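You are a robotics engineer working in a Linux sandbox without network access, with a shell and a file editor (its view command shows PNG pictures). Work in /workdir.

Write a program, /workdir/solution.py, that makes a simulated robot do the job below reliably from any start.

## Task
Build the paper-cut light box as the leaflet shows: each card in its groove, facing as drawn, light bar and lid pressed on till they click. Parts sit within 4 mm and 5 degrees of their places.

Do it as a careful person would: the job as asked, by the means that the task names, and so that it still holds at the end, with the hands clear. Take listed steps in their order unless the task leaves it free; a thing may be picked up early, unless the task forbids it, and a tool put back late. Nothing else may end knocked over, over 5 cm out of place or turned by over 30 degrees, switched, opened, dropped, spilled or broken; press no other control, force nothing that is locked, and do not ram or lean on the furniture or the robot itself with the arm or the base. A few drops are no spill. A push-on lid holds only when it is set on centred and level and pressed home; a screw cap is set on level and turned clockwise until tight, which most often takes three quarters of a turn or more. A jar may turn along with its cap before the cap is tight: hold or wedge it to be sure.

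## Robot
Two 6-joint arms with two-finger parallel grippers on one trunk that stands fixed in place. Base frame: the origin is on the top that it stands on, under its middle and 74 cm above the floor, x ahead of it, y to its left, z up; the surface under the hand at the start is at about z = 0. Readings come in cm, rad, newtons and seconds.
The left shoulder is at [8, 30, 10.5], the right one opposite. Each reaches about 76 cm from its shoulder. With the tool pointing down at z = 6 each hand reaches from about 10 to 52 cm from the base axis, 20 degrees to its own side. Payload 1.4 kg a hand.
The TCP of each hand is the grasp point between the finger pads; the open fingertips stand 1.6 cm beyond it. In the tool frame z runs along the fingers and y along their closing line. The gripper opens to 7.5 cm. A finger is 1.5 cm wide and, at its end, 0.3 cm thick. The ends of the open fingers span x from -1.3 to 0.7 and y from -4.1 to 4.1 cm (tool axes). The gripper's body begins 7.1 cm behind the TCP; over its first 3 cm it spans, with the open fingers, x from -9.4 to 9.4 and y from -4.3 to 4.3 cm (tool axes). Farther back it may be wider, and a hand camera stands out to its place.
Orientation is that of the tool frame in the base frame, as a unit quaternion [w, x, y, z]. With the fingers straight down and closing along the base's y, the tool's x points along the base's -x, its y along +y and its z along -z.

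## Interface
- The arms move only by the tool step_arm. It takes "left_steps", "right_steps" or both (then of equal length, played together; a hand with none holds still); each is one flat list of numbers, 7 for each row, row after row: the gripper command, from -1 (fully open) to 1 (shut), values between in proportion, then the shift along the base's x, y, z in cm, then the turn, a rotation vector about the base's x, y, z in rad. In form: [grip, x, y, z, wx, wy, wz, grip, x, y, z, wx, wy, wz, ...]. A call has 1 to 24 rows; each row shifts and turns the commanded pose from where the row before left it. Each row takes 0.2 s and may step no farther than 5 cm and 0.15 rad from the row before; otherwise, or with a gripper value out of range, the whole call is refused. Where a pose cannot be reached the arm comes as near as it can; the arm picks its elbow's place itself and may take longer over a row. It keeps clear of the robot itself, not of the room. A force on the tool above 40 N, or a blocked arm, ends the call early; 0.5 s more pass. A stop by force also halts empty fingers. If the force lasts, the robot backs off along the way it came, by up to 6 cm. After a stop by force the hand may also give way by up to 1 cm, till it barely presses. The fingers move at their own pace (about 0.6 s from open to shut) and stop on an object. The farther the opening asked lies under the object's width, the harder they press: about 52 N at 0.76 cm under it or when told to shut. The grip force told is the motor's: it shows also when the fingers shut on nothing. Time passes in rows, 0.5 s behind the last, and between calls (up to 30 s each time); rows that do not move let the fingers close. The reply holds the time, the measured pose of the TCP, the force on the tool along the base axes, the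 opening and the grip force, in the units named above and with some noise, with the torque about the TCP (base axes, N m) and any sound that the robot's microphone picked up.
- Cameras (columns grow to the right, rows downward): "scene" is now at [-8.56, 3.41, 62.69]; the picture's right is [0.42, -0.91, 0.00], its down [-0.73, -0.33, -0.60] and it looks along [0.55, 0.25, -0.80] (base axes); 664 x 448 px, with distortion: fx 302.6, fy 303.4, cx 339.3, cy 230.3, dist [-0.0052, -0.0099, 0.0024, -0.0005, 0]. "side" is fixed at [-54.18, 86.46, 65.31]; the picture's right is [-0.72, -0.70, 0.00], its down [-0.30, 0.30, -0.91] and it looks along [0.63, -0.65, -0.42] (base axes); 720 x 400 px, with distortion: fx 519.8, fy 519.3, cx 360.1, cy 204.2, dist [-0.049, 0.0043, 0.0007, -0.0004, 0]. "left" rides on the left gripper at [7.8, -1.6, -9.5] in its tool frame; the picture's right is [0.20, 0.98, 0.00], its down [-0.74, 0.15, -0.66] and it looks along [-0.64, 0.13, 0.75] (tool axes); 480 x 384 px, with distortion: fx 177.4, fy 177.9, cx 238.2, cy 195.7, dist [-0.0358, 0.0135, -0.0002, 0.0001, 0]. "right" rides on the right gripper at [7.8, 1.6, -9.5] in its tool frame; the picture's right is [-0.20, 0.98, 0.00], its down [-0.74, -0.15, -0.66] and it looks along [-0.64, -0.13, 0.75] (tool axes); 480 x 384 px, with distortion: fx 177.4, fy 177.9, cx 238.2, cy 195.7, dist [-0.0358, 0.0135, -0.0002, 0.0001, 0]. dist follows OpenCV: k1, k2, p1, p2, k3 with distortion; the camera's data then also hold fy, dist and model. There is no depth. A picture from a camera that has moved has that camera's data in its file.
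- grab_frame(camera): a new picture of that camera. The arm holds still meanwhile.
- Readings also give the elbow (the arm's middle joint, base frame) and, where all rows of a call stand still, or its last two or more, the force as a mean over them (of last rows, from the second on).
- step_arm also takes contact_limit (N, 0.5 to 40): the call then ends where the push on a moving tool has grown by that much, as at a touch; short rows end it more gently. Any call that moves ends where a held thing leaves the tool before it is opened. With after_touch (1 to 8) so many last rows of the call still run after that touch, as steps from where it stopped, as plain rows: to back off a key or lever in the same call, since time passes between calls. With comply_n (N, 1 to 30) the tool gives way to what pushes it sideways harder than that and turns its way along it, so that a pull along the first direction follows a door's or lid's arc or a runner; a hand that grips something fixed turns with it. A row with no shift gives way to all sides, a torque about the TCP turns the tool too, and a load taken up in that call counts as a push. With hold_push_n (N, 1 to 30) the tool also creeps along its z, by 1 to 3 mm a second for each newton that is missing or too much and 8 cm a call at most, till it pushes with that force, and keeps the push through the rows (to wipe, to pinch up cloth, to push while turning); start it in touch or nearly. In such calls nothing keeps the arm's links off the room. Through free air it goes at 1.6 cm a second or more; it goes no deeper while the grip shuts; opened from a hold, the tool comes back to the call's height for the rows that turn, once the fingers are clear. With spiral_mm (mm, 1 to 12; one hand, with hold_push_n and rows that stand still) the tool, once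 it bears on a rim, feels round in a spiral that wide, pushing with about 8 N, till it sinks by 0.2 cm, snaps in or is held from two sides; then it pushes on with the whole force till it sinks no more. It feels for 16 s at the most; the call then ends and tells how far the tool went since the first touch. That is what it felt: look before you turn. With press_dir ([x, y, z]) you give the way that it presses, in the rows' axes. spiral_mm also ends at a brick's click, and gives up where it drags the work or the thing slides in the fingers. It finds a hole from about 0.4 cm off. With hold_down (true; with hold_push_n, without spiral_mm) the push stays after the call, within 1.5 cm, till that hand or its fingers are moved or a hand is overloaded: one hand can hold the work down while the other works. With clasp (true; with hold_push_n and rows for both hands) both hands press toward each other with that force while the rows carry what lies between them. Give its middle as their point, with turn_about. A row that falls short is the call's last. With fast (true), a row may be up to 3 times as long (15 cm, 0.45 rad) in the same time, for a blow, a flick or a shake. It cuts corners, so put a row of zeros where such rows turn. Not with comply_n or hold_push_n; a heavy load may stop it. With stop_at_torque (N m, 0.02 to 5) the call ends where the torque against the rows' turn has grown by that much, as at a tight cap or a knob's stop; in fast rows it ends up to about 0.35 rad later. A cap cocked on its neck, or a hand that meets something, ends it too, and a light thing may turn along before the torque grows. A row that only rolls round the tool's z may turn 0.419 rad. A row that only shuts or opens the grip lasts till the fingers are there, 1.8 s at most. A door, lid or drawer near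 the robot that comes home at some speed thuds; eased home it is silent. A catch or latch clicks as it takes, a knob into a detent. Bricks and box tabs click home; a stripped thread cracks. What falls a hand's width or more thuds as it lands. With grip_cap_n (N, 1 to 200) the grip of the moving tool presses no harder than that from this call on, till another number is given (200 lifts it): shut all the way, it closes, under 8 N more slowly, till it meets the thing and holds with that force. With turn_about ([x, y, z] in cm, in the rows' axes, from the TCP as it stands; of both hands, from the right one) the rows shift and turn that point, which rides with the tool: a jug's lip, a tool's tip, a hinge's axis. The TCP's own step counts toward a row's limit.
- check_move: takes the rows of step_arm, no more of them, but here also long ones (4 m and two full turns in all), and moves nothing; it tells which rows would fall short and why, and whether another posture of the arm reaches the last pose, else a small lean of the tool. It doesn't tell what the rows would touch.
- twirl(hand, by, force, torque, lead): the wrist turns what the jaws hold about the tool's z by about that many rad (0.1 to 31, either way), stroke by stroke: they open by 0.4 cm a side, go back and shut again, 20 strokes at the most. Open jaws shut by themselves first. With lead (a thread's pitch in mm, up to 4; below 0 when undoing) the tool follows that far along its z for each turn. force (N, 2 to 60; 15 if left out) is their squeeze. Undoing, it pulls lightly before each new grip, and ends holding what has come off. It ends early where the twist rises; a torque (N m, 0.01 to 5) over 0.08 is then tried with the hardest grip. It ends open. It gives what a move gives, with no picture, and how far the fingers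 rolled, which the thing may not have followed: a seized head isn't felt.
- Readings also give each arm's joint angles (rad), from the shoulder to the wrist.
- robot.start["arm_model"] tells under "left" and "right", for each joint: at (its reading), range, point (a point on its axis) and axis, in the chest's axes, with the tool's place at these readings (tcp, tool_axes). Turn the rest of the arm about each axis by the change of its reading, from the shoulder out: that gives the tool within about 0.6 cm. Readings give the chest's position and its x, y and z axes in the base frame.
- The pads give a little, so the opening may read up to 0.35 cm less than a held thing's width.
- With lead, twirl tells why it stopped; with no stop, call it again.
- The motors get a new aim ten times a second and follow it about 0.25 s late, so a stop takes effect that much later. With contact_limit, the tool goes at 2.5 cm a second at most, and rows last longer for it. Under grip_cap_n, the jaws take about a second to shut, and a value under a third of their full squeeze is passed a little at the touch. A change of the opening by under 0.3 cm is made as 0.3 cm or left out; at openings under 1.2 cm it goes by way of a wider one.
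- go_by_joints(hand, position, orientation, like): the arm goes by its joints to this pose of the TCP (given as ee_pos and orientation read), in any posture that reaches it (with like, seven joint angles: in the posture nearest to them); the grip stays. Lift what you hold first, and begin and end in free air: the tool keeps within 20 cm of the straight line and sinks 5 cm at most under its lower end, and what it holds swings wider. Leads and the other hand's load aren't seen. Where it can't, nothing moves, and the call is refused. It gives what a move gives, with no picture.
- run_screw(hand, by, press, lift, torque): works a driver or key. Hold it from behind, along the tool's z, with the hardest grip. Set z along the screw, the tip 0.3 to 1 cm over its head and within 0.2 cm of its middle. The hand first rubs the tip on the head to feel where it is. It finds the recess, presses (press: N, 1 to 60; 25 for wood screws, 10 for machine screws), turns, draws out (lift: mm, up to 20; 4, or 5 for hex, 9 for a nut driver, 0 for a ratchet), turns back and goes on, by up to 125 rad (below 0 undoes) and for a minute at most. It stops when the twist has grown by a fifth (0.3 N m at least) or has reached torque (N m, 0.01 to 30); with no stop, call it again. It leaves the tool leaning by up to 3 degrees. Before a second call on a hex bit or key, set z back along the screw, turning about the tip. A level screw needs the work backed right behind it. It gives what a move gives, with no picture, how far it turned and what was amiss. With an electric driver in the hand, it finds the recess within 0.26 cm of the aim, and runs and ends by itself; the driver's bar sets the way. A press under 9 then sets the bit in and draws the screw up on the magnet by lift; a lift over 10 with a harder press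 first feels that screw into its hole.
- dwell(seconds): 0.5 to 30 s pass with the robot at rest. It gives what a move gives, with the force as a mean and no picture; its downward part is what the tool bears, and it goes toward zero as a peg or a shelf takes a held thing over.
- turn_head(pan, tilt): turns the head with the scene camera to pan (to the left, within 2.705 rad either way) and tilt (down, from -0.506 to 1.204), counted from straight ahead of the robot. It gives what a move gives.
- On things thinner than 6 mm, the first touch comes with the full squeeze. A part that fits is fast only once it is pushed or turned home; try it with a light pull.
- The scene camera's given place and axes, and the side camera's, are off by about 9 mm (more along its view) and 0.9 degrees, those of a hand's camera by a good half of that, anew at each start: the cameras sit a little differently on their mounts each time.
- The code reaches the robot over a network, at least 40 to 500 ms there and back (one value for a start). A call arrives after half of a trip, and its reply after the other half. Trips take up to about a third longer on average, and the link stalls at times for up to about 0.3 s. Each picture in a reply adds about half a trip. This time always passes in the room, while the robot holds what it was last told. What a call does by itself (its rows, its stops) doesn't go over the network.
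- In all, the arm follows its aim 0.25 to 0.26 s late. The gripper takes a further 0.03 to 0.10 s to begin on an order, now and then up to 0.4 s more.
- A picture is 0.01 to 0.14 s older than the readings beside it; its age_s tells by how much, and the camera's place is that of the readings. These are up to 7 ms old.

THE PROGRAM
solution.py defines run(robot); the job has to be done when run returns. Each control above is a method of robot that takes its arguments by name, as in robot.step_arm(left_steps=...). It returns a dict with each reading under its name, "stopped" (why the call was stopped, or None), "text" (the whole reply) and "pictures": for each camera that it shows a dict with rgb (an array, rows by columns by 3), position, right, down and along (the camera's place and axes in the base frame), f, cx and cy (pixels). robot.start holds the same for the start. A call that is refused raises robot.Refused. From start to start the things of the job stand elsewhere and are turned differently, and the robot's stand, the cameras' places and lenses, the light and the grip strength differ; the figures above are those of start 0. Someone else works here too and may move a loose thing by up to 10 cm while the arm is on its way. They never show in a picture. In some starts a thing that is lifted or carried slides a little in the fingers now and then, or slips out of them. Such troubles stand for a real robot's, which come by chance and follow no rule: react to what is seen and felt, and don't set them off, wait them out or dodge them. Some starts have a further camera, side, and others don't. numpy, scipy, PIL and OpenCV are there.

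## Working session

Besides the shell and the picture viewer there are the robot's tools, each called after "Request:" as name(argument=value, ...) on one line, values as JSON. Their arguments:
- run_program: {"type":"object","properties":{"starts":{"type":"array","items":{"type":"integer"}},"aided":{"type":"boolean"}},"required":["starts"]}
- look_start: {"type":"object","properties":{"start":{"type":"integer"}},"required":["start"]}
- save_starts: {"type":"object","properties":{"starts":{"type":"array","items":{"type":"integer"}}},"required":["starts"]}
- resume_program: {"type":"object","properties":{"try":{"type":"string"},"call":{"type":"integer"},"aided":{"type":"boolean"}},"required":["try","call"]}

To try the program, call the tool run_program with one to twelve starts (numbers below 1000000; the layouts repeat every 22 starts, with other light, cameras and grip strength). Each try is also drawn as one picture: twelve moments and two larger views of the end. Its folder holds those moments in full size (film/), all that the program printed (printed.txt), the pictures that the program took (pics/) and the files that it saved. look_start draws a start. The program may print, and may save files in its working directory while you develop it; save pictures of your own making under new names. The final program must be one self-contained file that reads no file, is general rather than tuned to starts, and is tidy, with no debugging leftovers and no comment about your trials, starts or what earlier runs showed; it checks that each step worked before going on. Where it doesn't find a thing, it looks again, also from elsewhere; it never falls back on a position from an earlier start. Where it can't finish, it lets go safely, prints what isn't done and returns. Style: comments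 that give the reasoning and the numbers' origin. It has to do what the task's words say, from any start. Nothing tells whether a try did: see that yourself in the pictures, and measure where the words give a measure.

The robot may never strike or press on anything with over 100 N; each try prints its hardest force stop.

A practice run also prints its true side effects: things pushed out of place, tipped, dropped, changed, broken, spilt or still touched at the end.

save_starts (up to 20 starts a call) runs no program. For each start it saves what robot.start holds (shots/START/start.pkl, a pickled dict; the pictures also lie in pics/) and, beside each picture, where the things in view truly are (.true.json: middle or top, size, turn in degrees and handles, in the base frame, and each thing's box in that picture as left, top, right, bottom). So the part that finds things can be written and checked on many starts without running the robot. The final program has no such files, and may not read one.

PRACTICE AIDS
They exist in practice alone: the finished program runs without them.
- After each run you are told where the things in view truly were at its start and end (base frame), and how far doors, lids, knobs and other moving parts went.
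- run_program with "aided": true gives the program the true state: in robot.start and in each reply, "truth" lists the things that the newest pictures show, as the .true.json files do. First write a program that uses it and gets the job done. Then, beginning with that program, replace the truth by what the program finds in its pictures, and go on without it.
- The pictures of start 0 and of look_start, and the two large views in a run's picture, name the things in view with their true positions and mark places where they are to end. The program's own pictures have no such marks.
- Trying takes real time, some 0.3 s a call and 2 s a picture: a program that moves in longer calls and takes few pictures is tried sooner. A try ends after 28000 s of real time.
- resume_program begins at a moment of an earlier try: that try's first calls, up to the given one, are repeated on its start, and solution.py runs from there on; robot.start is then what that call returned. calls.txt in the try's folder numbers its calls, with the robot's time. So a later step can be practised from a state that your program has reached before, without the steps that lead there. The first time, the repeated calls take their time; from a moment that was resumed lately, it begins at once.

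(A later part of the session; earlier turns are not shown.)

```bash
cd /workdir; cat src/c_vision.py src/d_arm.py
```

```text
# ------------------------------------------------------------------- pictures

class View:
    """One picture with its lens."""

    def __init__(self, picture, camera):
        self.camera, self.rgb = camera, np.asarray(picture['rgb'])
        self.image = cv2.GaussianBlur(self.rgb.astype(np.float32), (0, 0), 0.5)
        # Cameras differ in brightness and blur, so a step in colour is weighed against the picture's strong ones.
        self.fair_step = 0.27 * np.percentile(norm(np.diff(self.image, axis=1)), 97)
        self.size = np.array(self.rgb.shape[1::-1])
        self.focal = np.array([picture['f'], picture.get('fy', picture['f'])])
        self.centre = np.array([picture['cx'], picture['cy']])
        self.dist = np.array(picture.get('dist', np.zeros(5)), float)
        self.told = pose(picture['position'], squared_up([picture[k] for k in ('right', 'down', 'along')]))

    def pixels(self, points):
        """Where points, given in the camera's axes, show (OpenCV's lens model)."""
        depth = np.maximum(points[..., 2], 0.3)
        x, y = np.clip(points[..., 0] / depth, -1.6, 1.6), np.clip(points[..., 1] / depth, -1.6, 1.6)
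        k1, k2, p1, p2, k3 = self.dist
        r2 = x * x + y * y
        radial = 1 + r2 * (k1 + r2 * (k2 + r2 * k3))
        return np.stack([x * radial + 2 * p1 * x * y + p2 * (r2 + 2 * x * x),
                         y * radial + 2 * p2 * x * y + p1 * (r2 + 2 * y * y)], -1) * self.focal + self.centre

    def shows(self, points):
        uv = self.pixels(points)
        return (points[..., 2] > 1) & (uv > 2).all(-1) & (uv < self.size - 3).all(-1)

    def colours(self, uv):
        uv = uv.astype(np.float32)
        return cv2.remap(self.image, uv[..., 0], uv[..., 1], cv2.INTER_LINEAR, borderMode=cv2.BORDER_REPLICATE)


class Outline:
    """A shape's visible edge points at pose M (camera's axes), and for each the
    places across the edge where the picture has a fitting step in colour."""

    def __init__(self, view, shape, M, blockers):
        eye = inv(M)[:3, 3]
        sight = unit(eye - shape.point)
        first, second = (sight * shape.first).sum(1) > 0, (sight * shape.second).sum(1) > 0
        keep = np.flatnonzero(((first != second) | (first & shape.crease)) & view.shows(xf(M, shape.point)))
        keep = keep[~hidden(shape.point[keep], eye, shape.planes, -0.02)]
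        for B, planes, margin in blockers:
            keep = keep[~hidden(xf(inv(B) @ M, shape.point[keep]), inv(B)[:3, 3], planes, margin)]
        self.view, self.shape, self.keep, self.M = view, shape, keep, M
        # A rounded edge shows where the sight grazes it, or as a crease in its middle.
        outward, grazed = shape.first[keep] + shape.second[keep], np.cross(sight[keep], shape.along[keep])
        shown = np.where((first != second)[keep, None], grazed * (grazed * outward).sum(1)[:, None], outward)
        points = shape.point[keep] + shape.radius[keep, None] * (unit(shown) - outward)
        self.uv = view.pixels(xf(M, points))

        def slope(direction):
            return (view.pixels(xf(M, points + 1e-3 * direction)) - self.uv) * 1e3

        # The normal in the picture points onto face 1, or onto the thing.
        stretch = slope(shape.along[keep])
        self.tangent = unit(stretch)
        self.normal = self.tangent[:, ::-1] * [1, -1]
        inward = slope(-np.where(first[keep, None], shape.second[keep], shape.first[keep]))
        self.normal *= np.where((inward * self.normal).sum(1) < 0, -1, 1)[:, None]
        self.shade = np.where(first[keep], shape.shade[keep], np.minimum(shape.shade[keep], 0))
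        by_shift = np.stack([(slope(axis) * self.normal).sum(1) for axis in np.eye(3)], 1)
        self.J = np.hstack([by_shift, np.cross(points, by_shift)])
        # Besides their own scatter (0.35 px), the points of an edge share an error
        # from blur (0.2 px) and from the model (0.15 mm), which no number of them averages out.
        fellows = np.bincount(shape.edge[keep], minlength=1)[shape.edge[keep]]
        self.weight = 1 / (0.35 ** 2 + fellows * (0.2 ** 2 + (0.015 * norm(by_shift)) ** 2))
        self.share = np.minimum(norm(stretch), 8)
        self.share /= self.share.sum() + 1e-9

    def scan(self, reach):
        across = np.arange(-reach - 2, reach + 2.1, 0.5)
        line = self.uv[:, None] + across[:, None] * self.normal[:, None]
        colour = sum(self.view.colours(line + k * self.tangent[:, None]) for k in (-1, 0, 1)) / 3
        step = colour[:, 4:-2] - colour[:, 2:-4]
        size = norm(step) * (step.sum(-1) * self.shade[:, None] >= 0)
        before, peak, after = size[:, :-2], size[:, 1:-1], size[:, 2:]
        strength = np.where((peak >= before) & (peak > after), peak ** 1.5 / (peak ** 1.5 + self.view.fair_step ** 1.5), 0)
        # Stepping onto a tinted edge, the colour has to come nearer to the tint.
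        off = norm(chroma(colour) - chroma(self.shape.tint[self.keep, None]))
        strength *= np.clip(0.7 + np.nan_to_num(off[:, 1:-7] - off[:, 7:-1], nan=1) / 0.25, 0.1, 1)
        place = across[4:-4] + 0.25 * (before - after) / np.minimum(before - 2 * peak + after, -1e-6)
        best = np.argsort(-strength, axis=1)[:, :max(3, int(reach) // 2)]
        self.reach, self.profile = reach, strength.astype(np.float32)
        self.place, self.strength = np.take_along_axis(place, best, 1), np.take_along_axis(strength, best, 1)
        self.place[self.strength == 0] = 0

    def rough_support(self, twists, width):
        """A quick score for very many twists: how near the points come to any step."""
        wide = cv2.dilate(self.profile, np.ones((1, 2 * round(width) + 1)))
        wide = cv2.blur(wide, (2 * round(2 * width) + 1, 1))
        wide[:, [0, -1]] = 0
        column = np.clip(np.rint((twists @ self.J.T + self.reach) * 2).astype(int), 0, wide.shape[1] - 1)
        return wide[np.arange(len(wide)), column] @ self.share

    def nearest(self, twists, width):
        """For each twist and point: the best step within about `width` px, and its worth."""
        miss = self.place - (twists @ self.J.T)[..., None]
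        worth = self.strength * np.exp(-0.5 * (miss / width) ** 2)
        return self.place[np.arange(len(self.place)), worth.argmax(-1)], worth.max(-1)

    def pull(self, twists, widths, prior, offset):
        """Reweighted least squares from each twist, with ever less tolerance."""
        for width in widths:
            place, worth = self.nearest(twists, width)
            weighted = (worth * self.weight / max(1, width ** 2))[..., None] * self.J
            push = np.einsum('knc,kn->kc', weighted, place) - prior @ offset
            twists = np.linalg.solve(weighted.transpose(0, 2, 1) @ self.J + prior, push[..., None])[..., 0]
        return twists


class Fit:
    """A pose M of a shape in a camera's axes, and what the picture says about it."""

    def __init__(self, outline, expected_count):
        place, worth = (a[0] for a in outline.nearest(np.zeros((1, 6)), 0.8))
        weighted = outline.J.T * worth * outline.weight
        self.M, self.outline, self.worth, self.miss = outline.M, outline, worth, place
        self.information, self.push = weighted @ outline.J, weighted @ place
        # The share of the edges found. Points that this pose hides count as found by chance, which is 0.3.
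        self.support = 0.3 + (worth @ outline.share - 0.3) * min(1, len(worth) / expected_count)
        marked = outline.shape.marked
        self.mark = worth[marked[outline.keep]].sum() / marked.sum() if marked.any() else 1.0


def fit_shape(view, shape, expected, covariance, blockers):
    """Fit a shape near its expected pose. Gives None where too little of it shows."""
    prior = np.linalg.inv(covariance + np.diag(spread(0.003, 0.01) ** 2))
    dice = np.random.default_rng(0)

    def outline_at(M, reach):
        outline = Outline(view, shape, M, blockers)
        if len(outline.keep) < 12:
            return None
        if reach is None:
            outline.doubt = np.sqrt(np.percentile(((outline.J @ covariance) * outline.J).sum(1), 85))
            reach = int(np.clip(3 * outline.doubt + 2, 3, 45))
        outline.scan(reach)
        return outline

    def merit(support, twist):
        # A tenth more of the edges found outweighs about 3.5 standard deviations.
        return 60 * support - 0.5 * np.einsum('...a,ab,...b->...', twist, prior, twist)

    wide = outline_at(expected, None)
    if wide is None:
        return None
    twists = dice.multivariate_normal(np.zeros(6), 1.5 * covariance, 6000 if wide.doubt > 3 else 600,
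                                      check_valid='ignore')
    twists[0] = 0
    width = float(np.clip(wide.doubt / 3, 1, 4))
    twists = twists[np.argsort(-wide.rough_support(twists, width))[:30]]
    twists = wide.pull(twists, np.geomspace(1.5 * width, 1, 7), prior, np.zeros(6))
    twists = twists[np.argsort(-merit(wide.nearest(twists, 1)[1] @ wide.share, twists))]
    fits, tried = [], []
    for twist in twists:
        if len(tried) == 4 or any(np.abs(wide.J @ (twist - other)).max() < 1.5 for other in tried):
            continue
        tried.append(twist)
        outline = outline_at(expected @ nudge(twist), 6)
        for widths in ((min(width, 2.5), 1.2, 1), (1, 0.8, 0.8)):
            if outline is not None:
                better = outline.pull(np.zeros((1, 6)), widths, prior, gap(expected, outline.M))[0]
                outline = outline_at(outline.M @ nudge(better), 3)
        if outline is not None:
            fits.append(Fit(outline, len(wide.keep)))
    return max(fits, key=lambda fit: merit(fit.support, gap(expected, fit.M)), default=None)


def candidates(view, camera, shape, known, right_end):
    """The likeliest poses of a shape that stands on the mat, anywhere in the arms' reach
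    left of y = right_end, each with its score. What the known boxes cover is left out."""
    # Between cameras and lights a colour varies by about 0.1 in chroma, a strong
    # one by more, and its brightness by a factor of 1.6.
    tint, light = chroma(shape.colour), np.log((view.image.mean(-1) + 20) / (np.mean(shape.colour) + 20))
    like = np.exp(-0.5 * ((norm(chroma(view.image) - tint) / (0.1 + 0.15 * norm(tint))) ** 2 + (light / 0.5) ** 2))
    for points in box_corners(inv(camera) @ known):
        points = np.linspace(points[:, None], points, 12).reshape(-1, 3)
        points = points[np.abs(points[:, :2]).max(1) < 1.6 * points[:, 2]]
        if len(points):
            cv2.fillConvexPoly(like, cv2.convexHull(np.rint(view.pixels(points)).astype(np.int32)), -1)

    def scores(places):
        turned = Rotation.from_rotvec(places[:, 2:] * Z).as_matrix()
        points = shape.probes.reshape(-1, 3) @ turned.swapaxes(1, 2) + (places * (1, 1, 0) + MAT * Z)[:, None]
        points = xf(inv(camera), points)
        column, row = np.moveaxis(np.clip(np.rint(view.pixels(points)), 0, view.size - 1).astype(int), -1, 0)
        found = np.where(view.shows(points), like[row, column], -1)
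        on, off = found[:, ::2], found[:, 1::2]
        visible = (on >= 0) & (off >= 0)
        return (np.clip(2 * (on - off), -0.4, 1) * visible).mean(1) / np.maximum(visible.mean(1), 0.7)

    spots = np.array(list(itertools.product(np.arange(10, 52, 0.6), np.arange(right_end, 58, 0.6), [0])))
    places = [spots + yaw * Z for yaw in np.radians(np.arange(-90, 90, 6))]
    score, places = np.concatenate([scores(group) for group in places]), np.vstack(places)
    finer = np.array(list(itertools.product((-2, -1, 0, 1, 2), repeat=3))) * (0.15, 0.15, 0.025)
    for _ in range(6):
        near = places[score.argmax()] + finer
        x, y, yaw = near[scores(near).argmax()]
        yield pose((x, y, MAT), rot(yaw * Z)), scores(near).max()
        score[norm((places - (x, y, yaw)) * (1, 1, 5)) < 2] = -1


class Belief:
    """A Kalman filter over named poses and vectors; a pose varies by a twist in its own axes."""

    def __init__(self):
        self.value, self.rows, self.covariance = {}, {}, np.zeros((0, 0))

    def __getitem__(self, name):
        return self.value[name]

    def set(self, name, value, deviations):
        """Start afresh on one entry, unrelated to the others."""
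        if name not in self.rows:
            self.rows[name] = len(self.covariance) + np.arange(len(deviations))
            self.covariance = np.pad(self.covariance, (0, len(deviations)))
        self.value[name] = value
        self.covariance[self.rows[name], :] = self.covariance[:, self.rows[name]] = 0
        self.loosen(name, deviations)

    def loosen(self, name, deviations):
        self.covariance[self.rows[name], self.rows[name]] += np.square(deviations)

    def fade(self, name, kept, deviations):
        """Let a vector drift back toward zero with these long-run deviations."""
        scale = np.ones(len(self.covariance))
        scale[self.rows[name]] = kept
        self.value[name] = self.value[name] * kept
        self.covariance *= np.outer(scale, scale)
        self.loosen(name, deviations * np.sqrt(1 - kept ** 2))

    @staticmethod
    def shifted(value, step):
        return value @ nudge(step) if value.ndim == 2 else value + step

    def slope(self, place, state):
        base, slope = place(state), np.zeros((6, len(self.covariance)))
        for name, rows in self.rows.items():
            def probe(step):
                return place({**state, name: self.shifted(state[name], 1e-4 * step)})
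            if not np.array_equal(probe(np.ones(len(rows))), base):
                slope[:, rows] = np.transpose([gap(base, probe(step)) * 1e4 for step in np.eye(len(rows))])
        return slope

    def doubt(self, place):
        """The covariance of the pose that `place` makes of the state."""
        slope = self.slope(place, self.value)
        return slope @ self.covariance @ slope.T

    def absorb(self, place, fit):
        """Take in a fit of the pose `place`, linearising anew three times."""
        step, state = np.zeros(len(self.covariance)), self.value
        for _ in range(3):
            slope = self.slope(place, state)
            cross = self.covariance @ slope.T
            gain = cross @ np.linalg.inv(np.eye(6) + fit.information @ slope @ cross)
            step = gain @ (fit.push - fit.information @ (gap(fit.M, place(state)) - slope @ step))
            state = {name: self.shifted(self.value[name], step[rows]) for name, rows in self.rows.items()}
        self.covariance -= gain @ fit.information @ cross.T
        self.value, self.covariance = state, (self.covariance + self.covariance.T) / 2


# ----------------------------------------------------------------------- arms

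HANDS = ('left', 'right')
SIDE = {'left': 1, 'right': -1}
OTHER = {'left': 'right', 'right': 'left'}
JOINTS = [0, 1, 3, 4, 5, 6]                         # the third reading is a fixed joint
MOUNT = {hand: pose((7.785, -1.617 * s, -9.5), squared_up(
    [(0.203 * s, 0.979, 0), (-0.738, 0.153 * s, -0.657), (-0.643, 0.133 * s, 0.754)])) for hand, s in SIDE.items()}
# Measured on the arms, per joint: how far it trails its command through friction,
# how far the link trails the reading through gear play, and N cm per rad.
FRICTION_LAG = np.array([7.7, 23.5, 19, 23, 18.5, 16]) * 1e-3
GEAR_PLAY = np.array([3.5, 1.2, 0.3, 0.6, 2.3, 0.8]) * 1e-3
STIFFNESS = np.array([8000, 8000, 8000, 1000, 1000, 1000])
LEVER = np.array([1, 1, 1, 15, 15, 15])             # weighs a turn by how far it moves a held part
HAND_BODY = {hand: boxes(((-9.4, -4.3, -9.5), (0.7, 4.3, -6.5)),                # slide of the jaws
                         ((-7.6, -3.2, -21), (-1.2, 3.2, -9.5)),                # motors
                         ((-2, -2.2 * s, -11.8), (8, 0.4 * s, -9.8)),           # camera stalk
                         ((6.8, -3.1 * s, -12), (10, -0.2 * s, -8.6)))          # camera
             for hand, s in SIDE.items()}


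class Chain:
    """One arm's kinematics, for one set of joint angles or a stack of them."""

    def __init__(self, start, hand):
        model = start['arm_model'][hand]
        chest = pose(start['chest position'], squared_up(start['chest axes']))
        self.at = np.array(model['at'])[JOINTS]
        self.low, self.high = np.array(model['range'])[JOINTS].T
        self.points = xf(chest, np.array(model['point'])[JOINTS])
        self.axes = unit(np.array(model['axis'])[JOINTS] @ chest[:3, :3].T)
        self.home = chest @ pose(model['tcp'], squared_up(model['tool_axes']))
        self.screws = np.zeros((6, 4, 4))
        self.screws[:, :3, :3] = np.cross(np.eye(3), self.axes[:, None])
        self.screws[:, :3, 3] = np.cross(self.points, self.axes)

    def frames(self, q):
        """The tool's pose, and a point on and the direction of each joint's axis."""
        angle = (q - self.at)[..., None, None]
        moves = np.eye(4) + np.sin(angle) * self.screws + (1 - np.cos(angle)) * (self.screws @ self.screws)
        for i in range(1, 6):
            moves[..., i, :, :] = moves[..., i - 1, :, :] @ moves[..., i, :, :]
        turned = moves[..., :3, :3]
        return (moves[..., 5, :, :] @ self.home, (turned @ self.points[..., None])[..., 0] + moves[..., :3, 3],
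                (turned @ self.axes[..., None])[..., 0])

    def tool(self, q):
        return self.frames(q)[0]

    def jacobian(self, q):
        T, points, axes = self.frames(q)
        return T, np.concatenate([np.cross(axes, T[..., None, :3, 3] - points), axes], -1).swapaxes(-1, -2)

    def solve(self, goal, near):
        """Joint angles for tool poses, and their room to the joint limits (below 0: out of reach)."""
        q = np.broadcast_to(near, goal.shape[:-2] + (6,)).copy()
        for _ in range(30):
            T, J = self.jacobian(q)
            spin = rotvec((goal[..., :3, :3] @ T[..., :3, :3].swapaxes(-1, -2)).reshape(-1, 3, 3))
            miss = np.concatenate([goal[..., :3, 3] - T[..., :3, 3], spin.reshape(q.shape[:-1] + (3,))], -1) * LEVER
            if np.abs(miss).max() < 1e-3:
                break
            Jt = (J * LEVER[:, None]).swapaxes(-1, -2)
            step = np.linalg.solve(Jt @ Jt.swapaxes(-1, -2) + 0.1 * np.eye(6), Jt @ miss[..., None])[..., 0]
            q += step * np.minimum(1, 0.5 / (np.abs(step).max(-1, keepdims=True) + 1e-9))
        return q, np.where(norm(miss) < 0.02, self.room(q), -1.0)

    def room(self, q):
        return np.minimum(q - self.low, self.high - q).min(-1)

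    def links(self, q):
        """Boxes round the upper arm, the forearm with its raised elbow, and the wrist."""
        _, points, axes = self.frames(q)
        stack = np.zeros(q.shape[:-1] + (3, 4, 4))
        for i, (width, depth, raised) in enumerate(((3.2, 3.2, 0), (3.8, 5.8, 2.5), (3.5, 6, -1))):
            a, b = points[..., i + 1, :], points[..., i + 2, :]
            along, across = unit(b - a), axes[..., 1, :]
            up = np.cross(along, across)
            stack[..., i, :3, :] = np.stack([(b - a) / 2 + 3.5 * along, width * across, depth * up,
                                             (a + b) / 2 + raised * up], -1)
        stack[..., 3, 3] = 1
        return stack


class Arm:
    """Moves one arm along paths of joint angles. `aim` is its command, `q` where it is."""

    def __init__(self, robot, hand):
        self.robot, self.hand, self.chain = robot, hand, Chain(robot.start, hand)
        self.q = self.aim = self.goal = self.chain.at
        self.bias = np.zeros(6)                     # shift and turn added to all commands
        self.adrift = False                         # whether `aim` is only a guess
        self.grip, self.opening, self.heard = -1.0, robot.start[hand + '_opening'], ''

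    def send(self, commands, pace=1.0, rest=0):
        """Play joint commands as rows; at pace 1 a row is at most 3 cm or 0.14 rad long."""
        line = [self.aim]
        for command in np.clip(np.reshape(commands, (-1, 6)), self.chain.low + 0.004, self.chain.high - 0.004):
            step = gap(self.chain.tool(line[-1]), self.chain.tool(command))
            size = max(norm(step[:3]) / 3, norm(step[3:]) / 0.14, np.abs(command - line[-1]).max() / 0.14)
            line += list(np.linspace(line[-1], command, int(size / pace) + 2)[1:])
        line += line[-1:] * rest
        T = self.chain.tool(np.array(line[:25]))
        rows = np.hstack([np.full((len(T) - 1, 1), self.grip), np.diff(T[:, :3, 3], axis=0),
                          rotvec(T[1:, :3, :3] @ T[:-1, :3, :3].swapaxes(1, 2))])
        try:
            reply = self.robot.step_arm(**{self.hand + '_steps': rows.ravel().tolist()})
        except self.robot.Refused as refusal:
            raise Trouble(f'a move was refused ({refusal})') from refusal
        self.aim = line[len(rows)]
        self.read(reply)
        if reply['stopped'] or 'out of reach' in reply['text']:
            # The robot then goes on from a command near the place where it stands. It
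            # may report mere lag as falling short; that stays under 0.1 rad a joint.
            behind, self.aim, self.adrift = np.abs(self.aim - self.q).max(), self.q.copy(), True
            if reply['stopped'] or behind > 0.1:
                raise Trouble(f'the {self.hand} arm {reply["stopped"] or "fell short"}'.split(';')[0])
        if len(line) > 25:
            self.send(line[25:], pace)

    def read(self, reply):
        w, x, y, z = reply[self.hand + '_orientation']
        self.read_pose(pose(reply[self.hand + '_ee_pos'], Rotation.from_quat([x, y, z, w]).as_matrix()))
        self.opening, self.force = reply[self.hand + '_opening'], np.array(reply[self.hand + '_wrist_force'])
        self.heard += reply['text'].lower()

    def read_pose(self, T):
        """The tool's pose is told more finely than the joint angles are."""
        motors = self.chain.solve(T, self.q)[0]
        self.q = motors - GEAR_PLAY * np.clip((self.aim - motors) / FRICTION_LAG, -1, 1)

    def command_for(self, q):
        """The command that would hold the arm at q without friction, and each joint's lag there.
        The shoulder's lag and sag grow with its load, which goes with the wrist's reach."""
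        points, shoulder = self.chain.frames(q)[1], np.eye(6)[1]
        reach = norm((points[3] - points[1])[:2])
        bias = np.clip(np.linalg.solve(self.chain.jacobian(q)[1], self.bias), -0.04, 0.04)
        return q + bias - 0.14e-3 * reach * shoulder, FRICTION_LAG + 0.75e-3 * (reach - 30) * shoulder

    def follow(self, path, pace=1.0):
        """Run along a path, with each command ahead by the joint's lag."""
        commands, self.goal, lead = [], self.q, self.aim - self.command_for(self.q)[0]
        for q in path:
            command, lag = self.command_for(q)
            # The full lag is led once a joint has to go about 4 mrad one way.
            lead = np.clip(lead + 10 * (q - self.goal), -lag - GEAR_PLAY, lag + GEAR_PLAY)
            commands.append(command + lead)
            self.goal = q
        self.send(commands, pace, rest=1)

    def rock(self, command):
        """Friction stops the hand 1 to 2 mm off. Rocking a command about its goal,
        from above the lag to below it, leaves about 0.4 mm."""
        sway = self.command_for(command)[1] * [1, 1, -1, 1, 1, 1]       # with these signs the joints partly cancel
        swings = [(-1) ** i * size * sway for i, size in enumerate(np.linspace(1.4, 0.7, 10))]
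        self.send(command + np.vstack([np.repeat(swings, 2, 0), np.zeros(6)]))

    def settle(self, q):
        self.goal = q
        self.rock(self.command_for(q)[0])

    def regain(self):
        """In free air, find a lost command again by letting the arm come to rest on it."""
        if self.adrift:
            self.rock(self.aim)
            self.aim, self.adrift = self.command_for(self.q)[0], False

    def learn(self, share):
        """Add a share of what the last move missed to all later commands."""
        most = spread(0.4, 1)
        self.bias = self.bias + share * np.clip(self.chain.jacobian(self.q)[1] @ (self.goal - self.q), -most, most)

    def push(self, q, point, force):
        """Command the joints so far beyond q that their give makes this force at a point in the tool's axes."""
        T, J = self.chain.jacobian(q)
        give = J.T @ np.concatenate([force, np.cross(T[:3, :3] @ point, force)]) / STIFFNESS
        self.send(self.command_for(q)[0] + give, pace=0.2, rest=2)

    def jaws(self, opening):
        self.grip = 1 - opening / 3.75
        self.send([], rest=3)
```

```bash
cd /workdir; cat src/e_scene.py src/f_plan.py
```

```text
# ---------------------------------------------------------- what stands where

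DOWN = pose(R=np.diag([-1.0, 1, -1]))
ON_MAT = spread((1, 1, 0.02), (0.02, 0.02, 5))       # a resting thing can only slide and turn
DRIFT = np.full(6, 0.007)                           # joint error that changes with the posture


def hand_pose(position, yaw, tilt, lean=0):
    """Fingers down, leaned along their closing line, tilted away from the camera, then turned."""
    return pose(position) @ turn(Z, yaw) @ turn(X, lean) @ turn(Y, -tilt) @ DOWN


def slide_of(name):
    """How a part can shift between the pads or in its seat: cards and bar in their plane, the lid on its round knob."""
    return spread(0.4, 4) if name == 'lid' else spread((0.03, 0.7, 0.6), (5, 0.5, 0.3))


def upright(T):
    """The nearest pose that stands level on the mat."""
    return pose((*T[:2, 3], MAT), rot(np.arctan2(-T[0, 1], T[1, 1]) * Z))


class Scene:
    """The belief about arms, cameras and parts. A part's pose is kept in the axes
    of what carries it: a hand, the case, or (None) the mat."""

    def __init__(self, robot):
        self.robot, self.belief, self.carrier, self.racks = robot, Belief(), {}, {}
        self.arms = {hand: Arm(robot, hand) for hand in HANDS}
        self.last_seen = {hand: arm.q for hand, arm in self.arms.items()}
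        # The deviations follow the errors stated for this robot's readings and cameras.
        self.belief.set('scene camera', np.eye(4), spread((0.5, 0.5, 1), 0.5))
        for hand in HANDS:
            self.belief.set(hand + ' camera', MOUNT[hand], spread((0.3, 0.3, 0.6), 0.4))
            self.belief.set(hand + ' foot', pose(self.arms[hand].chain.points[0]), spread(0.4, 0.9))
            self.belief.set(hand + ' joints', np.zeros(6), np.radians([0.9, 1, 1, 3, 1.4, 2.2]))
            self.belief.set(hand + ' drift', np.zeros(6), DRIFT)
            self.measure_fingers(View(robot.start['pictures'][hand], hand))

    # Places as functions of the filter's state.

    def foot(self, hand, state):
        """What corrects an arm's readings: a pose before its chain, and joint offsets."""
        return (state[hand + ' foot'] @ pose(-self.arms[hand].chain.points[0]),
                state[hand + ' joints'] + state[hand + ' drift'])

    def place(self, name, state=None):
        state = state or self.belief.value
        if name in HANDS:
            foot, offsets = self.foot(name, state)
            return foot @ self.arms[name].chain.tool(self.arms[name].q + offsets)
        return self.place(self.carrier[name], state) @ state[name] if self.carrier[name] else state[name]

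    def relative(self, name, to, state=None):
        return inv(self.place(to, state)) @ self.place(name, state)

    def eye(self, view, state=None):
        state = state or self.belief.value
        return (self.place(view.camera, state) if view.camera in HANDS else view.told) @ state[view.camera + ' camera']

    def joints_for(self, hand, tools):
        """The readings at which the tool truly is at these poses, and their room to the limits."""
        arm, (foot, offsets) = self.arms[hand], self.foot(hand, self.belief.value)
        q, room = arm.chain.solve(inv(foot) @ tools, arm.chain.at)
        return q - offsets, np.minimum(room + 0.03, arm.chain.room(q - offsets))

    def arm_boxes(self, hand):
        foot, offsets = self.foot(hand, self.belief.value)
        return foot @ self.arms[hand].chain.links(self.arms[hand].q + offsets)

    # Looking.

    def picture(self, camera):
        reply = self.robot.grab_frame(camera=camera)
        view = View(reply['pictures'][camera], camera)
        if camera in HANDS:
            self.arms[camera].read_pose(view.told @ inv(MOUNT[camera]))
        for hand, arm in self.arms.items():
            arm.heard += reply['text'].lower()
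            # The drift renews itself over about 2 rad of travel, and a little with any move.
            travel, self.last_seen[hand] = norm(arm.q - self.last_seen[hand]), arm.q
            self.belief.fade(hand + ' drift', np.exp(-travel / 2 - min(travel, 0.01)), DRIFT)
        return view

    def measure_fingers(self, view):
        """The fingers' outlines show how a hand's camera sits on it."""
        for side, finger in FINGERS.items():
            def seen(state):
                return inv(state[view.camera + ' camera']) @ pose(side * self.arms[view.camera].opening / 2 * Y)
            fit = fit_shape(view, finger, seen(self.belief.value), self.belief.doubt(seen), [])
            if fit and fit.support > 0.6:
                self.belief.absorb(seen, fit)

    def blockers(self, view, name):
        """All that may hide a part, in the camera's axes, with how much to grow it."""
        found = [(self.place(other), SHAPES[other].planes, 0.08) for other in self.carrier if other != name]
        for hand, arm in self.arms.items():
            own = hand == view.camera
            found += [(self.place(hand) @ pose(side * arm.opening / 2 * Y), finger.planes, 0.12 if own else 0.3)
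                      for side, finger in FINGERS.items()]
            found.append((self.place(hand), hull_planes(box_corners(HAND_BODY[hand][:2 if own else 4])), 0.2))
            if not own:
                found.append((np.eye(4), hull_planes(box_corners(self.arm_boxes(hand))), 0))
        return [(inv(self.eye(view)) @ T, planes, margin) for T, planes, margin in found]

    def measure(self, view, name):
        """Fit a part in a picture and take that in. Tells whether it is there, or None if it is hidden."""
        def seen(state):
            return inv(self.eye(view, state)) @ self.place(name, state)

        shape, carrier = SHAPES[name], self.carrier[name]
        expected, doubt, blockers = seen(self.belief.value), self.belief.doubt(seen), self.blockers(view, name)
        fit = fit_shape(view, shape, expected, doubt, blockers)
        if fit is None:
            return None
        # The part may have been nudged or have slid in the fingers: that is believed where, in a
        # good view (which shows 0.3 to 0.6 of the edges), a freer fit finds clearly more of them.
        good_view, moved = len(fit.worth) > 0.2 * len(shape.point), False
        if good_view and (carrier not in HANDS or carrier == view.camera):
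            slide = slide_of(name) if carrier else spread((0.7, 0.7, 0.1), (1, 1, 4))
            freer = fit_shape(view, shape, expected, doubt + np.diag(slide ** 2), blockers)
            if freer and freer.support > max(fit.support + 0.12, 0.45):
                fit, moved = freer, True
                self.belief.loosen(name, slide)
        trace('fit', view, name, fit, expected, moved)
        if fit.support > (0.35 if carrier == view.camera else 0.42):
            self.belief.absorb(seen, fit)
            return True
        return False if good_view else None

    def look(self, camera, *names):
        view = self.picture(camera)
        return {name: self.measure(view, name) for name in names}

    def spot(self, view, name):
        """Whether a part is where it was, as far as this picture tells, or is found elsewhere."""
        return (name in self.carrier and self.measure(view, name) is not False) or self.search(view, name)

    def search(self, view, name):
        """Look for a part all over a picture, without regard to where it was."""
        shape, eye, best = SHAPES[name], self.eye(view), (0, None)
        if name != 'case':                          # the case stays, as the room's boxes go by it
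            self.carrier.pop(name, None)
        others = [other for other, carrier in self.carrier.items() if name not in (other, carrier)]
        alike = [self.place(other) @ SHAPES[other].boxes for other in others
                 if other == 'case' or norm(chroma(SHAPES[other].colour) - chroma(shape.colour)) < 0.25]
        if name != 'case':
            alike.append(self.place('case') @ LEAFLETS)
        known = np.vstack(alike + [self.arm_boxes(hand) for hand in HANDS if hand != view.camera])
        loose = ON_MAT / 2 + (spread((0, 0, 0.03), (0.2, 2.5, 0)) if name in CARDS else 0)
        blockers = self.blockers(view, name)
        right_end = -55 if name == 'case' else self.place('case')[1, 3] + NEXT_MAT
        for T, score in candidates(view, eye, shape, known, right_end):
            doubt = self.belief.doubt(lambda state: inv(self.eye(view, state)) @ T) + np.diag(loose ** 2)
            fit = fit_shape(view, shape, inv(eye) @ T, doubt, blockers)
            trace('candidate', name, T, score, fit)
            if fit and fit.support > 0.47 and fit.mark > 0.7 and score > (0.4 if name == 'case' else 0.7):
                best = max(best, (score + fit.support, T), key=lambda pair: pair[0])
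        if best[1] is not None:
            self.belief.set(name, best[1], loose)
            self.carrier[name] = None
            self.measure(view, name)
            if name in CARDS:
                self.racks[name] = upright(self.place(name))
        return best[1] is not None


# ------------------------------------------------------------------- planning

ROOM = 0.035                                        # kept to the joint limits, as commands run ahead
FIXTURES = boxes(((-100, -150, -20), (150, 150, MAT)),           # table and mats
                 ((-8, -8, 0), (8, 8, 7)), ((-12, -4, 0), (3, 4, 70)))          # the head's stand
FEET = {hand: boxes(((1, 25 * side, 0), (11, 35 * side, 14))) for hand, side in SIDE.items()}
ROUND_CASE = np.vstack([LEAFLETS, boxes(((-7.9, -8.7, 0), (7.9, 8.7, 0.8)),     # its jig
                                        ((-12, -110, 0), (24, NEXT_MAT, 4)))])  # the other kit
RACK = boxes(((-0.9, -5.2, 0), (0.9, 5.2, 1.4)))


def hand_boxes(hand, opening):
    return np.vstack([HAND_BODY[hand]] + [pose(s * opening / 2 * Y) @ finger.boxes for s, finger in FINGERS.items()])


def least_distance(moving, fixed):
    """For each stack of moving boxes, its distance to the fixed ones (coarse beyond 4 cm)."""
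    A, B = np.broadcast_arrays(moving[:, :, None], fixed[..., None, :, :, :])
    distance = (np.abs(A[..., :3, 3] - B[..., :3, 3]) - np.abs(moving[:, :, None, :3, :3]).sum(-1)
                - np.abs(fixed[..., None, :, :3, :3]).sum(-1)).max(-1)
    near = distance < 4
    distance[near] = np.maximum(distance[near], box_distance(A[near], B[near]))
    return distance.min((1, 2))


class Space:
    """The free space of one arm with what it holds, as things stand now."""

    def __init__(self, scene, hand, opening=None, without=None):
        self.chain, (self.foot, self.offsets) = scene.arms[hand].chain, scene.foot(hand, scene.belief.value)
        other = OTHER[hand]
        own = [hand_boxes(hand, scene.arms[hand].opening if opening is None else opening)]
        # The robot itself halts an arm about 1 cm short of the other one.
        fellow = [FEET[other], scene.arm_boxes(other), scene.place(other) @ hand_boxes(other, scene.arms[other].opening)]
        fixed = [FIXTURES, FEET[hand], scene.place('case') @ ROUND_CASE, grown(np.vstack(fellow), 1.5)]
        fixed += [T @ RACK for name, T in scene.racks.items() if name != without]
        for name, carrier in scene.carrier.items():
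            if name != without and carrier == hand:
                own.append(scene.belief[name] @ SHAPES[name].boxes)
            elif name != without:
                fixed.append(scene.place(name) @ SHAPES[name].boxes)
        self.own, self.fixed = np.vstack(own), np.vstack(fixed)
        if without:                                 # to take a part, the fingertips go close to the mat
            self.fixed[0, 2, 3] -= 1

    def clearance(self, q):
        if len(q) > 200:
            return np.concatenate([self.clearance(half) for half in np.array_split(q, 2)])
        links = self.foot @ self.chain.links(q + self.offsets)
        hand = (self.foot @ self.chain.tool(q + self.offsets))[:, None] @ self.own
        return np.minimum(least_distance(np.concatenate([hand, links[:, 1:]], 1), self.fixed),
                          least_distance(hand, links[:, :1]))

    def route(self, start, goal):
        """Corners of a way in joint space, as far from all things as can be found (RRT-connect)."""
        ends, dice = np.array([start, goal]), np.random.default_rng(0)
        at_ends, room = self.clearance(ends), min(ROOM, self.chain.room(ends).min()) - 1e-6

        def advance(a, b):
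            # Near an end that is itself close to something, it is enough to draw away from that.
            line = np.linspace(a, b, int(norm(b - a) / 0.03) + 2)
            need = np.minimum(margin, (at_ends - 0.15 * abs(at_ends) - 0.02 + 3 * norm(line[:, None] - ends)).min(1))
            blocked = np.flatnonzero((self.clearance(line) < need) | (self.chain.room(line) < room))
            return (b, True) if len(blocked) == 0 else (line[max(blocked[0] - 2, 0)], False)

        def connect():
            trees = [[start]], [[goal]]             # each node is kept as its way from the root
            for count in range(400):
                target = dice.normal(start + dice.random() * (goal - start), dice.uniform(0.1, 0.6))
                target = np.clip(target, self.chain.low + ROOM, self.chain.high - ROOM) if count else goal
                for tree in trees[::-1] if count % 2 else trees:
                    way = tree[norm(np.array([way[-1] for way in tree]) - target).argmin()]
                    target, arrived = advance(way[-1], target)
                    tree.append(way + [target])
                if arrived:
                    return trees[0][-1] + trees[1][-1][-2::-1]
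            return None

        for margin in (2.5, 1.6, 0.9):
            if advance(start, goal)[1]:
                return [goal]
            way = connect()
            if way:
                break
        else:
            raise Trouble('there is no free way for the arm')
        for _ in range(4):
            fine = [q for a, b in zip(way, way[1:]) for q in np.linspace(a, b, 4)[:-1]] + way[-1:]
            way = [fine.pop()]
            while fine:
                fine = fine[:next((i for i, q in enumerate(fine) if advance(way[-1], q)[1]), len(fine)) + 1]
                way.append(fine.pop())
        return way[1:]


# How a part is handled: the opening to come in with, the width it is held at,
# and how far above its place the hand stops first.
Handling = namedtuple('Handling', 'opening width rise')
HANDLING = {**dict.fromkeys(CARDS, Handling(2.4, 2 * CARD_X, 2.6)),
            'bar': Handling(3.0, 2 * BAR_X, 3.0), 'lid': Handling(4.2, 2 * KNOB_RADIUS, 3.0)}
Grip = namedtuple('Grip', 'worth hand flip tool q')


def way_in(name, side):
    """A part's stations on the way to its seat, in the case's axes.

    Grooves and clips have mouths that forgive 2.5 mm across the part, but along it
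    there is 1 mm of play and no lead-in. So the end on one side goes in first, well
    clear of the wall, and slides out to the wall; the other end then has all the play.
    While only in the mouths the part leans a little, which the wrist reaches better."""
    if name == 'lid':
        return [pose(rise * Z) @ SEATS[name] for rise in (1.5, 0)]

    def held(from_wall, depth, slope, lean):
        # A leaning card tends to slide forward on the way down, so it is aimed up to 0.6 mm farther back.
        corner = SEATS[name][0, 3] + 0.015 * lean * (name in CARDS), side * (INNER_Y - from_wall), RIM - depth
        return pose(corner) @ turn(Y, -lean) @ turn(X, -side * slope) @ pose(-side * SHAPES[name].high[1] * Y)
    if name == 'bar':                               # its clips stand out 8 mm from the walls, the ribs 5 mm
        return [held(0.55, -0.7, 6, 4), held(0.5, 0.4, 6, 3), held(0.08, 0.9, 6, 2), held(0.08, 1.4, 2, 1), SEATS[name]]
    return [held(0.35, -0.7, 6, 4), held(0.3, 0.4, 6, 3), held(0.04, 0.9, 6, 2), held(0.03, 1.7, 2, 1), held(0.1, 4, 0, 0)]


def grips_on(name, any_hold):
    """Tool poses in the part's axes, each with a cost.

    Cards and bar are pinched by their faces from above, best in the middle. At a
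    tilt of 15 degrees a push straight down passes through the soft wrist."""
    if name in CARDS:
        depth, choices = CARD_Z - 1.7, ((-90, 90), range(0, 52, 3), np.arange(-5, 5.1, 0.5), [0])
    elif name == 'lid':
        depth, choices = LID_Z + 0.3, (range(-180, 180, 15), range(0, 45, 3), [0], [0])
    elif any_hold:
        depth, choices = 0.2, ((*range(-100, -79, 5), *range(80, 101, 5)), range(-18, 31, 6),
                               (-6.4, -4, -2, 0, 2, 4, 6.4), range(-25, 26, 5))
    else:
        depth, choices = 0.3, ((-90, 90), range(3, 28, 3), (-1, 0, 1), [0])
    for yaw, tilt, y, lean in itertools.product(*choices):
        # Tilt and lean lower one corner of the fingertips, which must stay clear of what lies below.
        dip = np.abs(np.sin(np.radians([tilt, lean]))) @ (0.65, HANDLING[name].opening / 2) * (name not in CARDS)
        yield (hand_pose((0, y, depth + dip), yaw, tilt, lean) @ pose(-FINGERTIP * Z),
               (y / 5) ** 2 + ((tilt - 15) / 25) ** 2 + abs(lean) / 8 + (name == 'bar') * abs(abs(yaw) - 90) / 15)


def pinched(name, T):
    """A part's pose in the tool's axes once the pads have centred it and, if it is flat, squared it."""
    axis = np.cross(T[:3, 0] * np.sign(T[1, 0]), Y) * (name != 'lid')
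    T = pose(R=rot(unit(axis) * np.arcsin(norm(axis)))) @ T
    return pose(-T[1, 3] * Y) @ T


def choose_grip(scene, name, origin, failed=(), any_hold=False):
    """The best grip, or None, with which a hand can take a part at `origin` and,
    unless any hold will do, bring it to its seat. The bar fits either way round."""
    tools, costs = map(np.array, zip(*grips_on(name, any_hold)))
    grips = []
    for hand, flip in itertools.product(HANDS, (0, 180) if name == 'bar' and not any_hold else (0,)):
        q, room = scene.joints_for(hand, origin @ turn(Z, flip) @ tools)
        for station in [] if any_hold else way_in(name, SIDE[hand]):
            room = np.minimum(room, scene.joints_for(hand, scene.place('case') @ station @ tools)[1])
        reached = np.flatnonzero(room > ROOM)
        if len(reached):
            space = Space(scene, hand, HANDLING[name].opening, name)
            clear = space.clearance(q[reached])
            worth = 25 * np.minimum(room[reached], 0.14) + 8 * np.minimum(clear, 1) - costs[reached]
            for other in failed:                    # postures within about 0.5 rad would likely fail alike
                worth -= 2 * (other.hand == hand) * np.exp(-(norm(q[reached] - other.q) / 0.5) ** 2)
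            if any_hold:                            # a skew grip swings the bar, better not against something
                swung = np.array([origin @ T @ pinched(name, inv(T)) @ SHAPES[name].boxes for T in tools[reached]])
                worth += 3 * np.minimum(least_distance(swung, space.fixed[1:]), 0.4)
            free = clear > (0.2 if any_hold else 0.55)
            grips += [Grip(merit, hand, flip, tools[i], q[i]) for merit, i in zip(worth[free], reached[free])]
    return max(grips, key=lambda grip: grip.worth, default=None)
```

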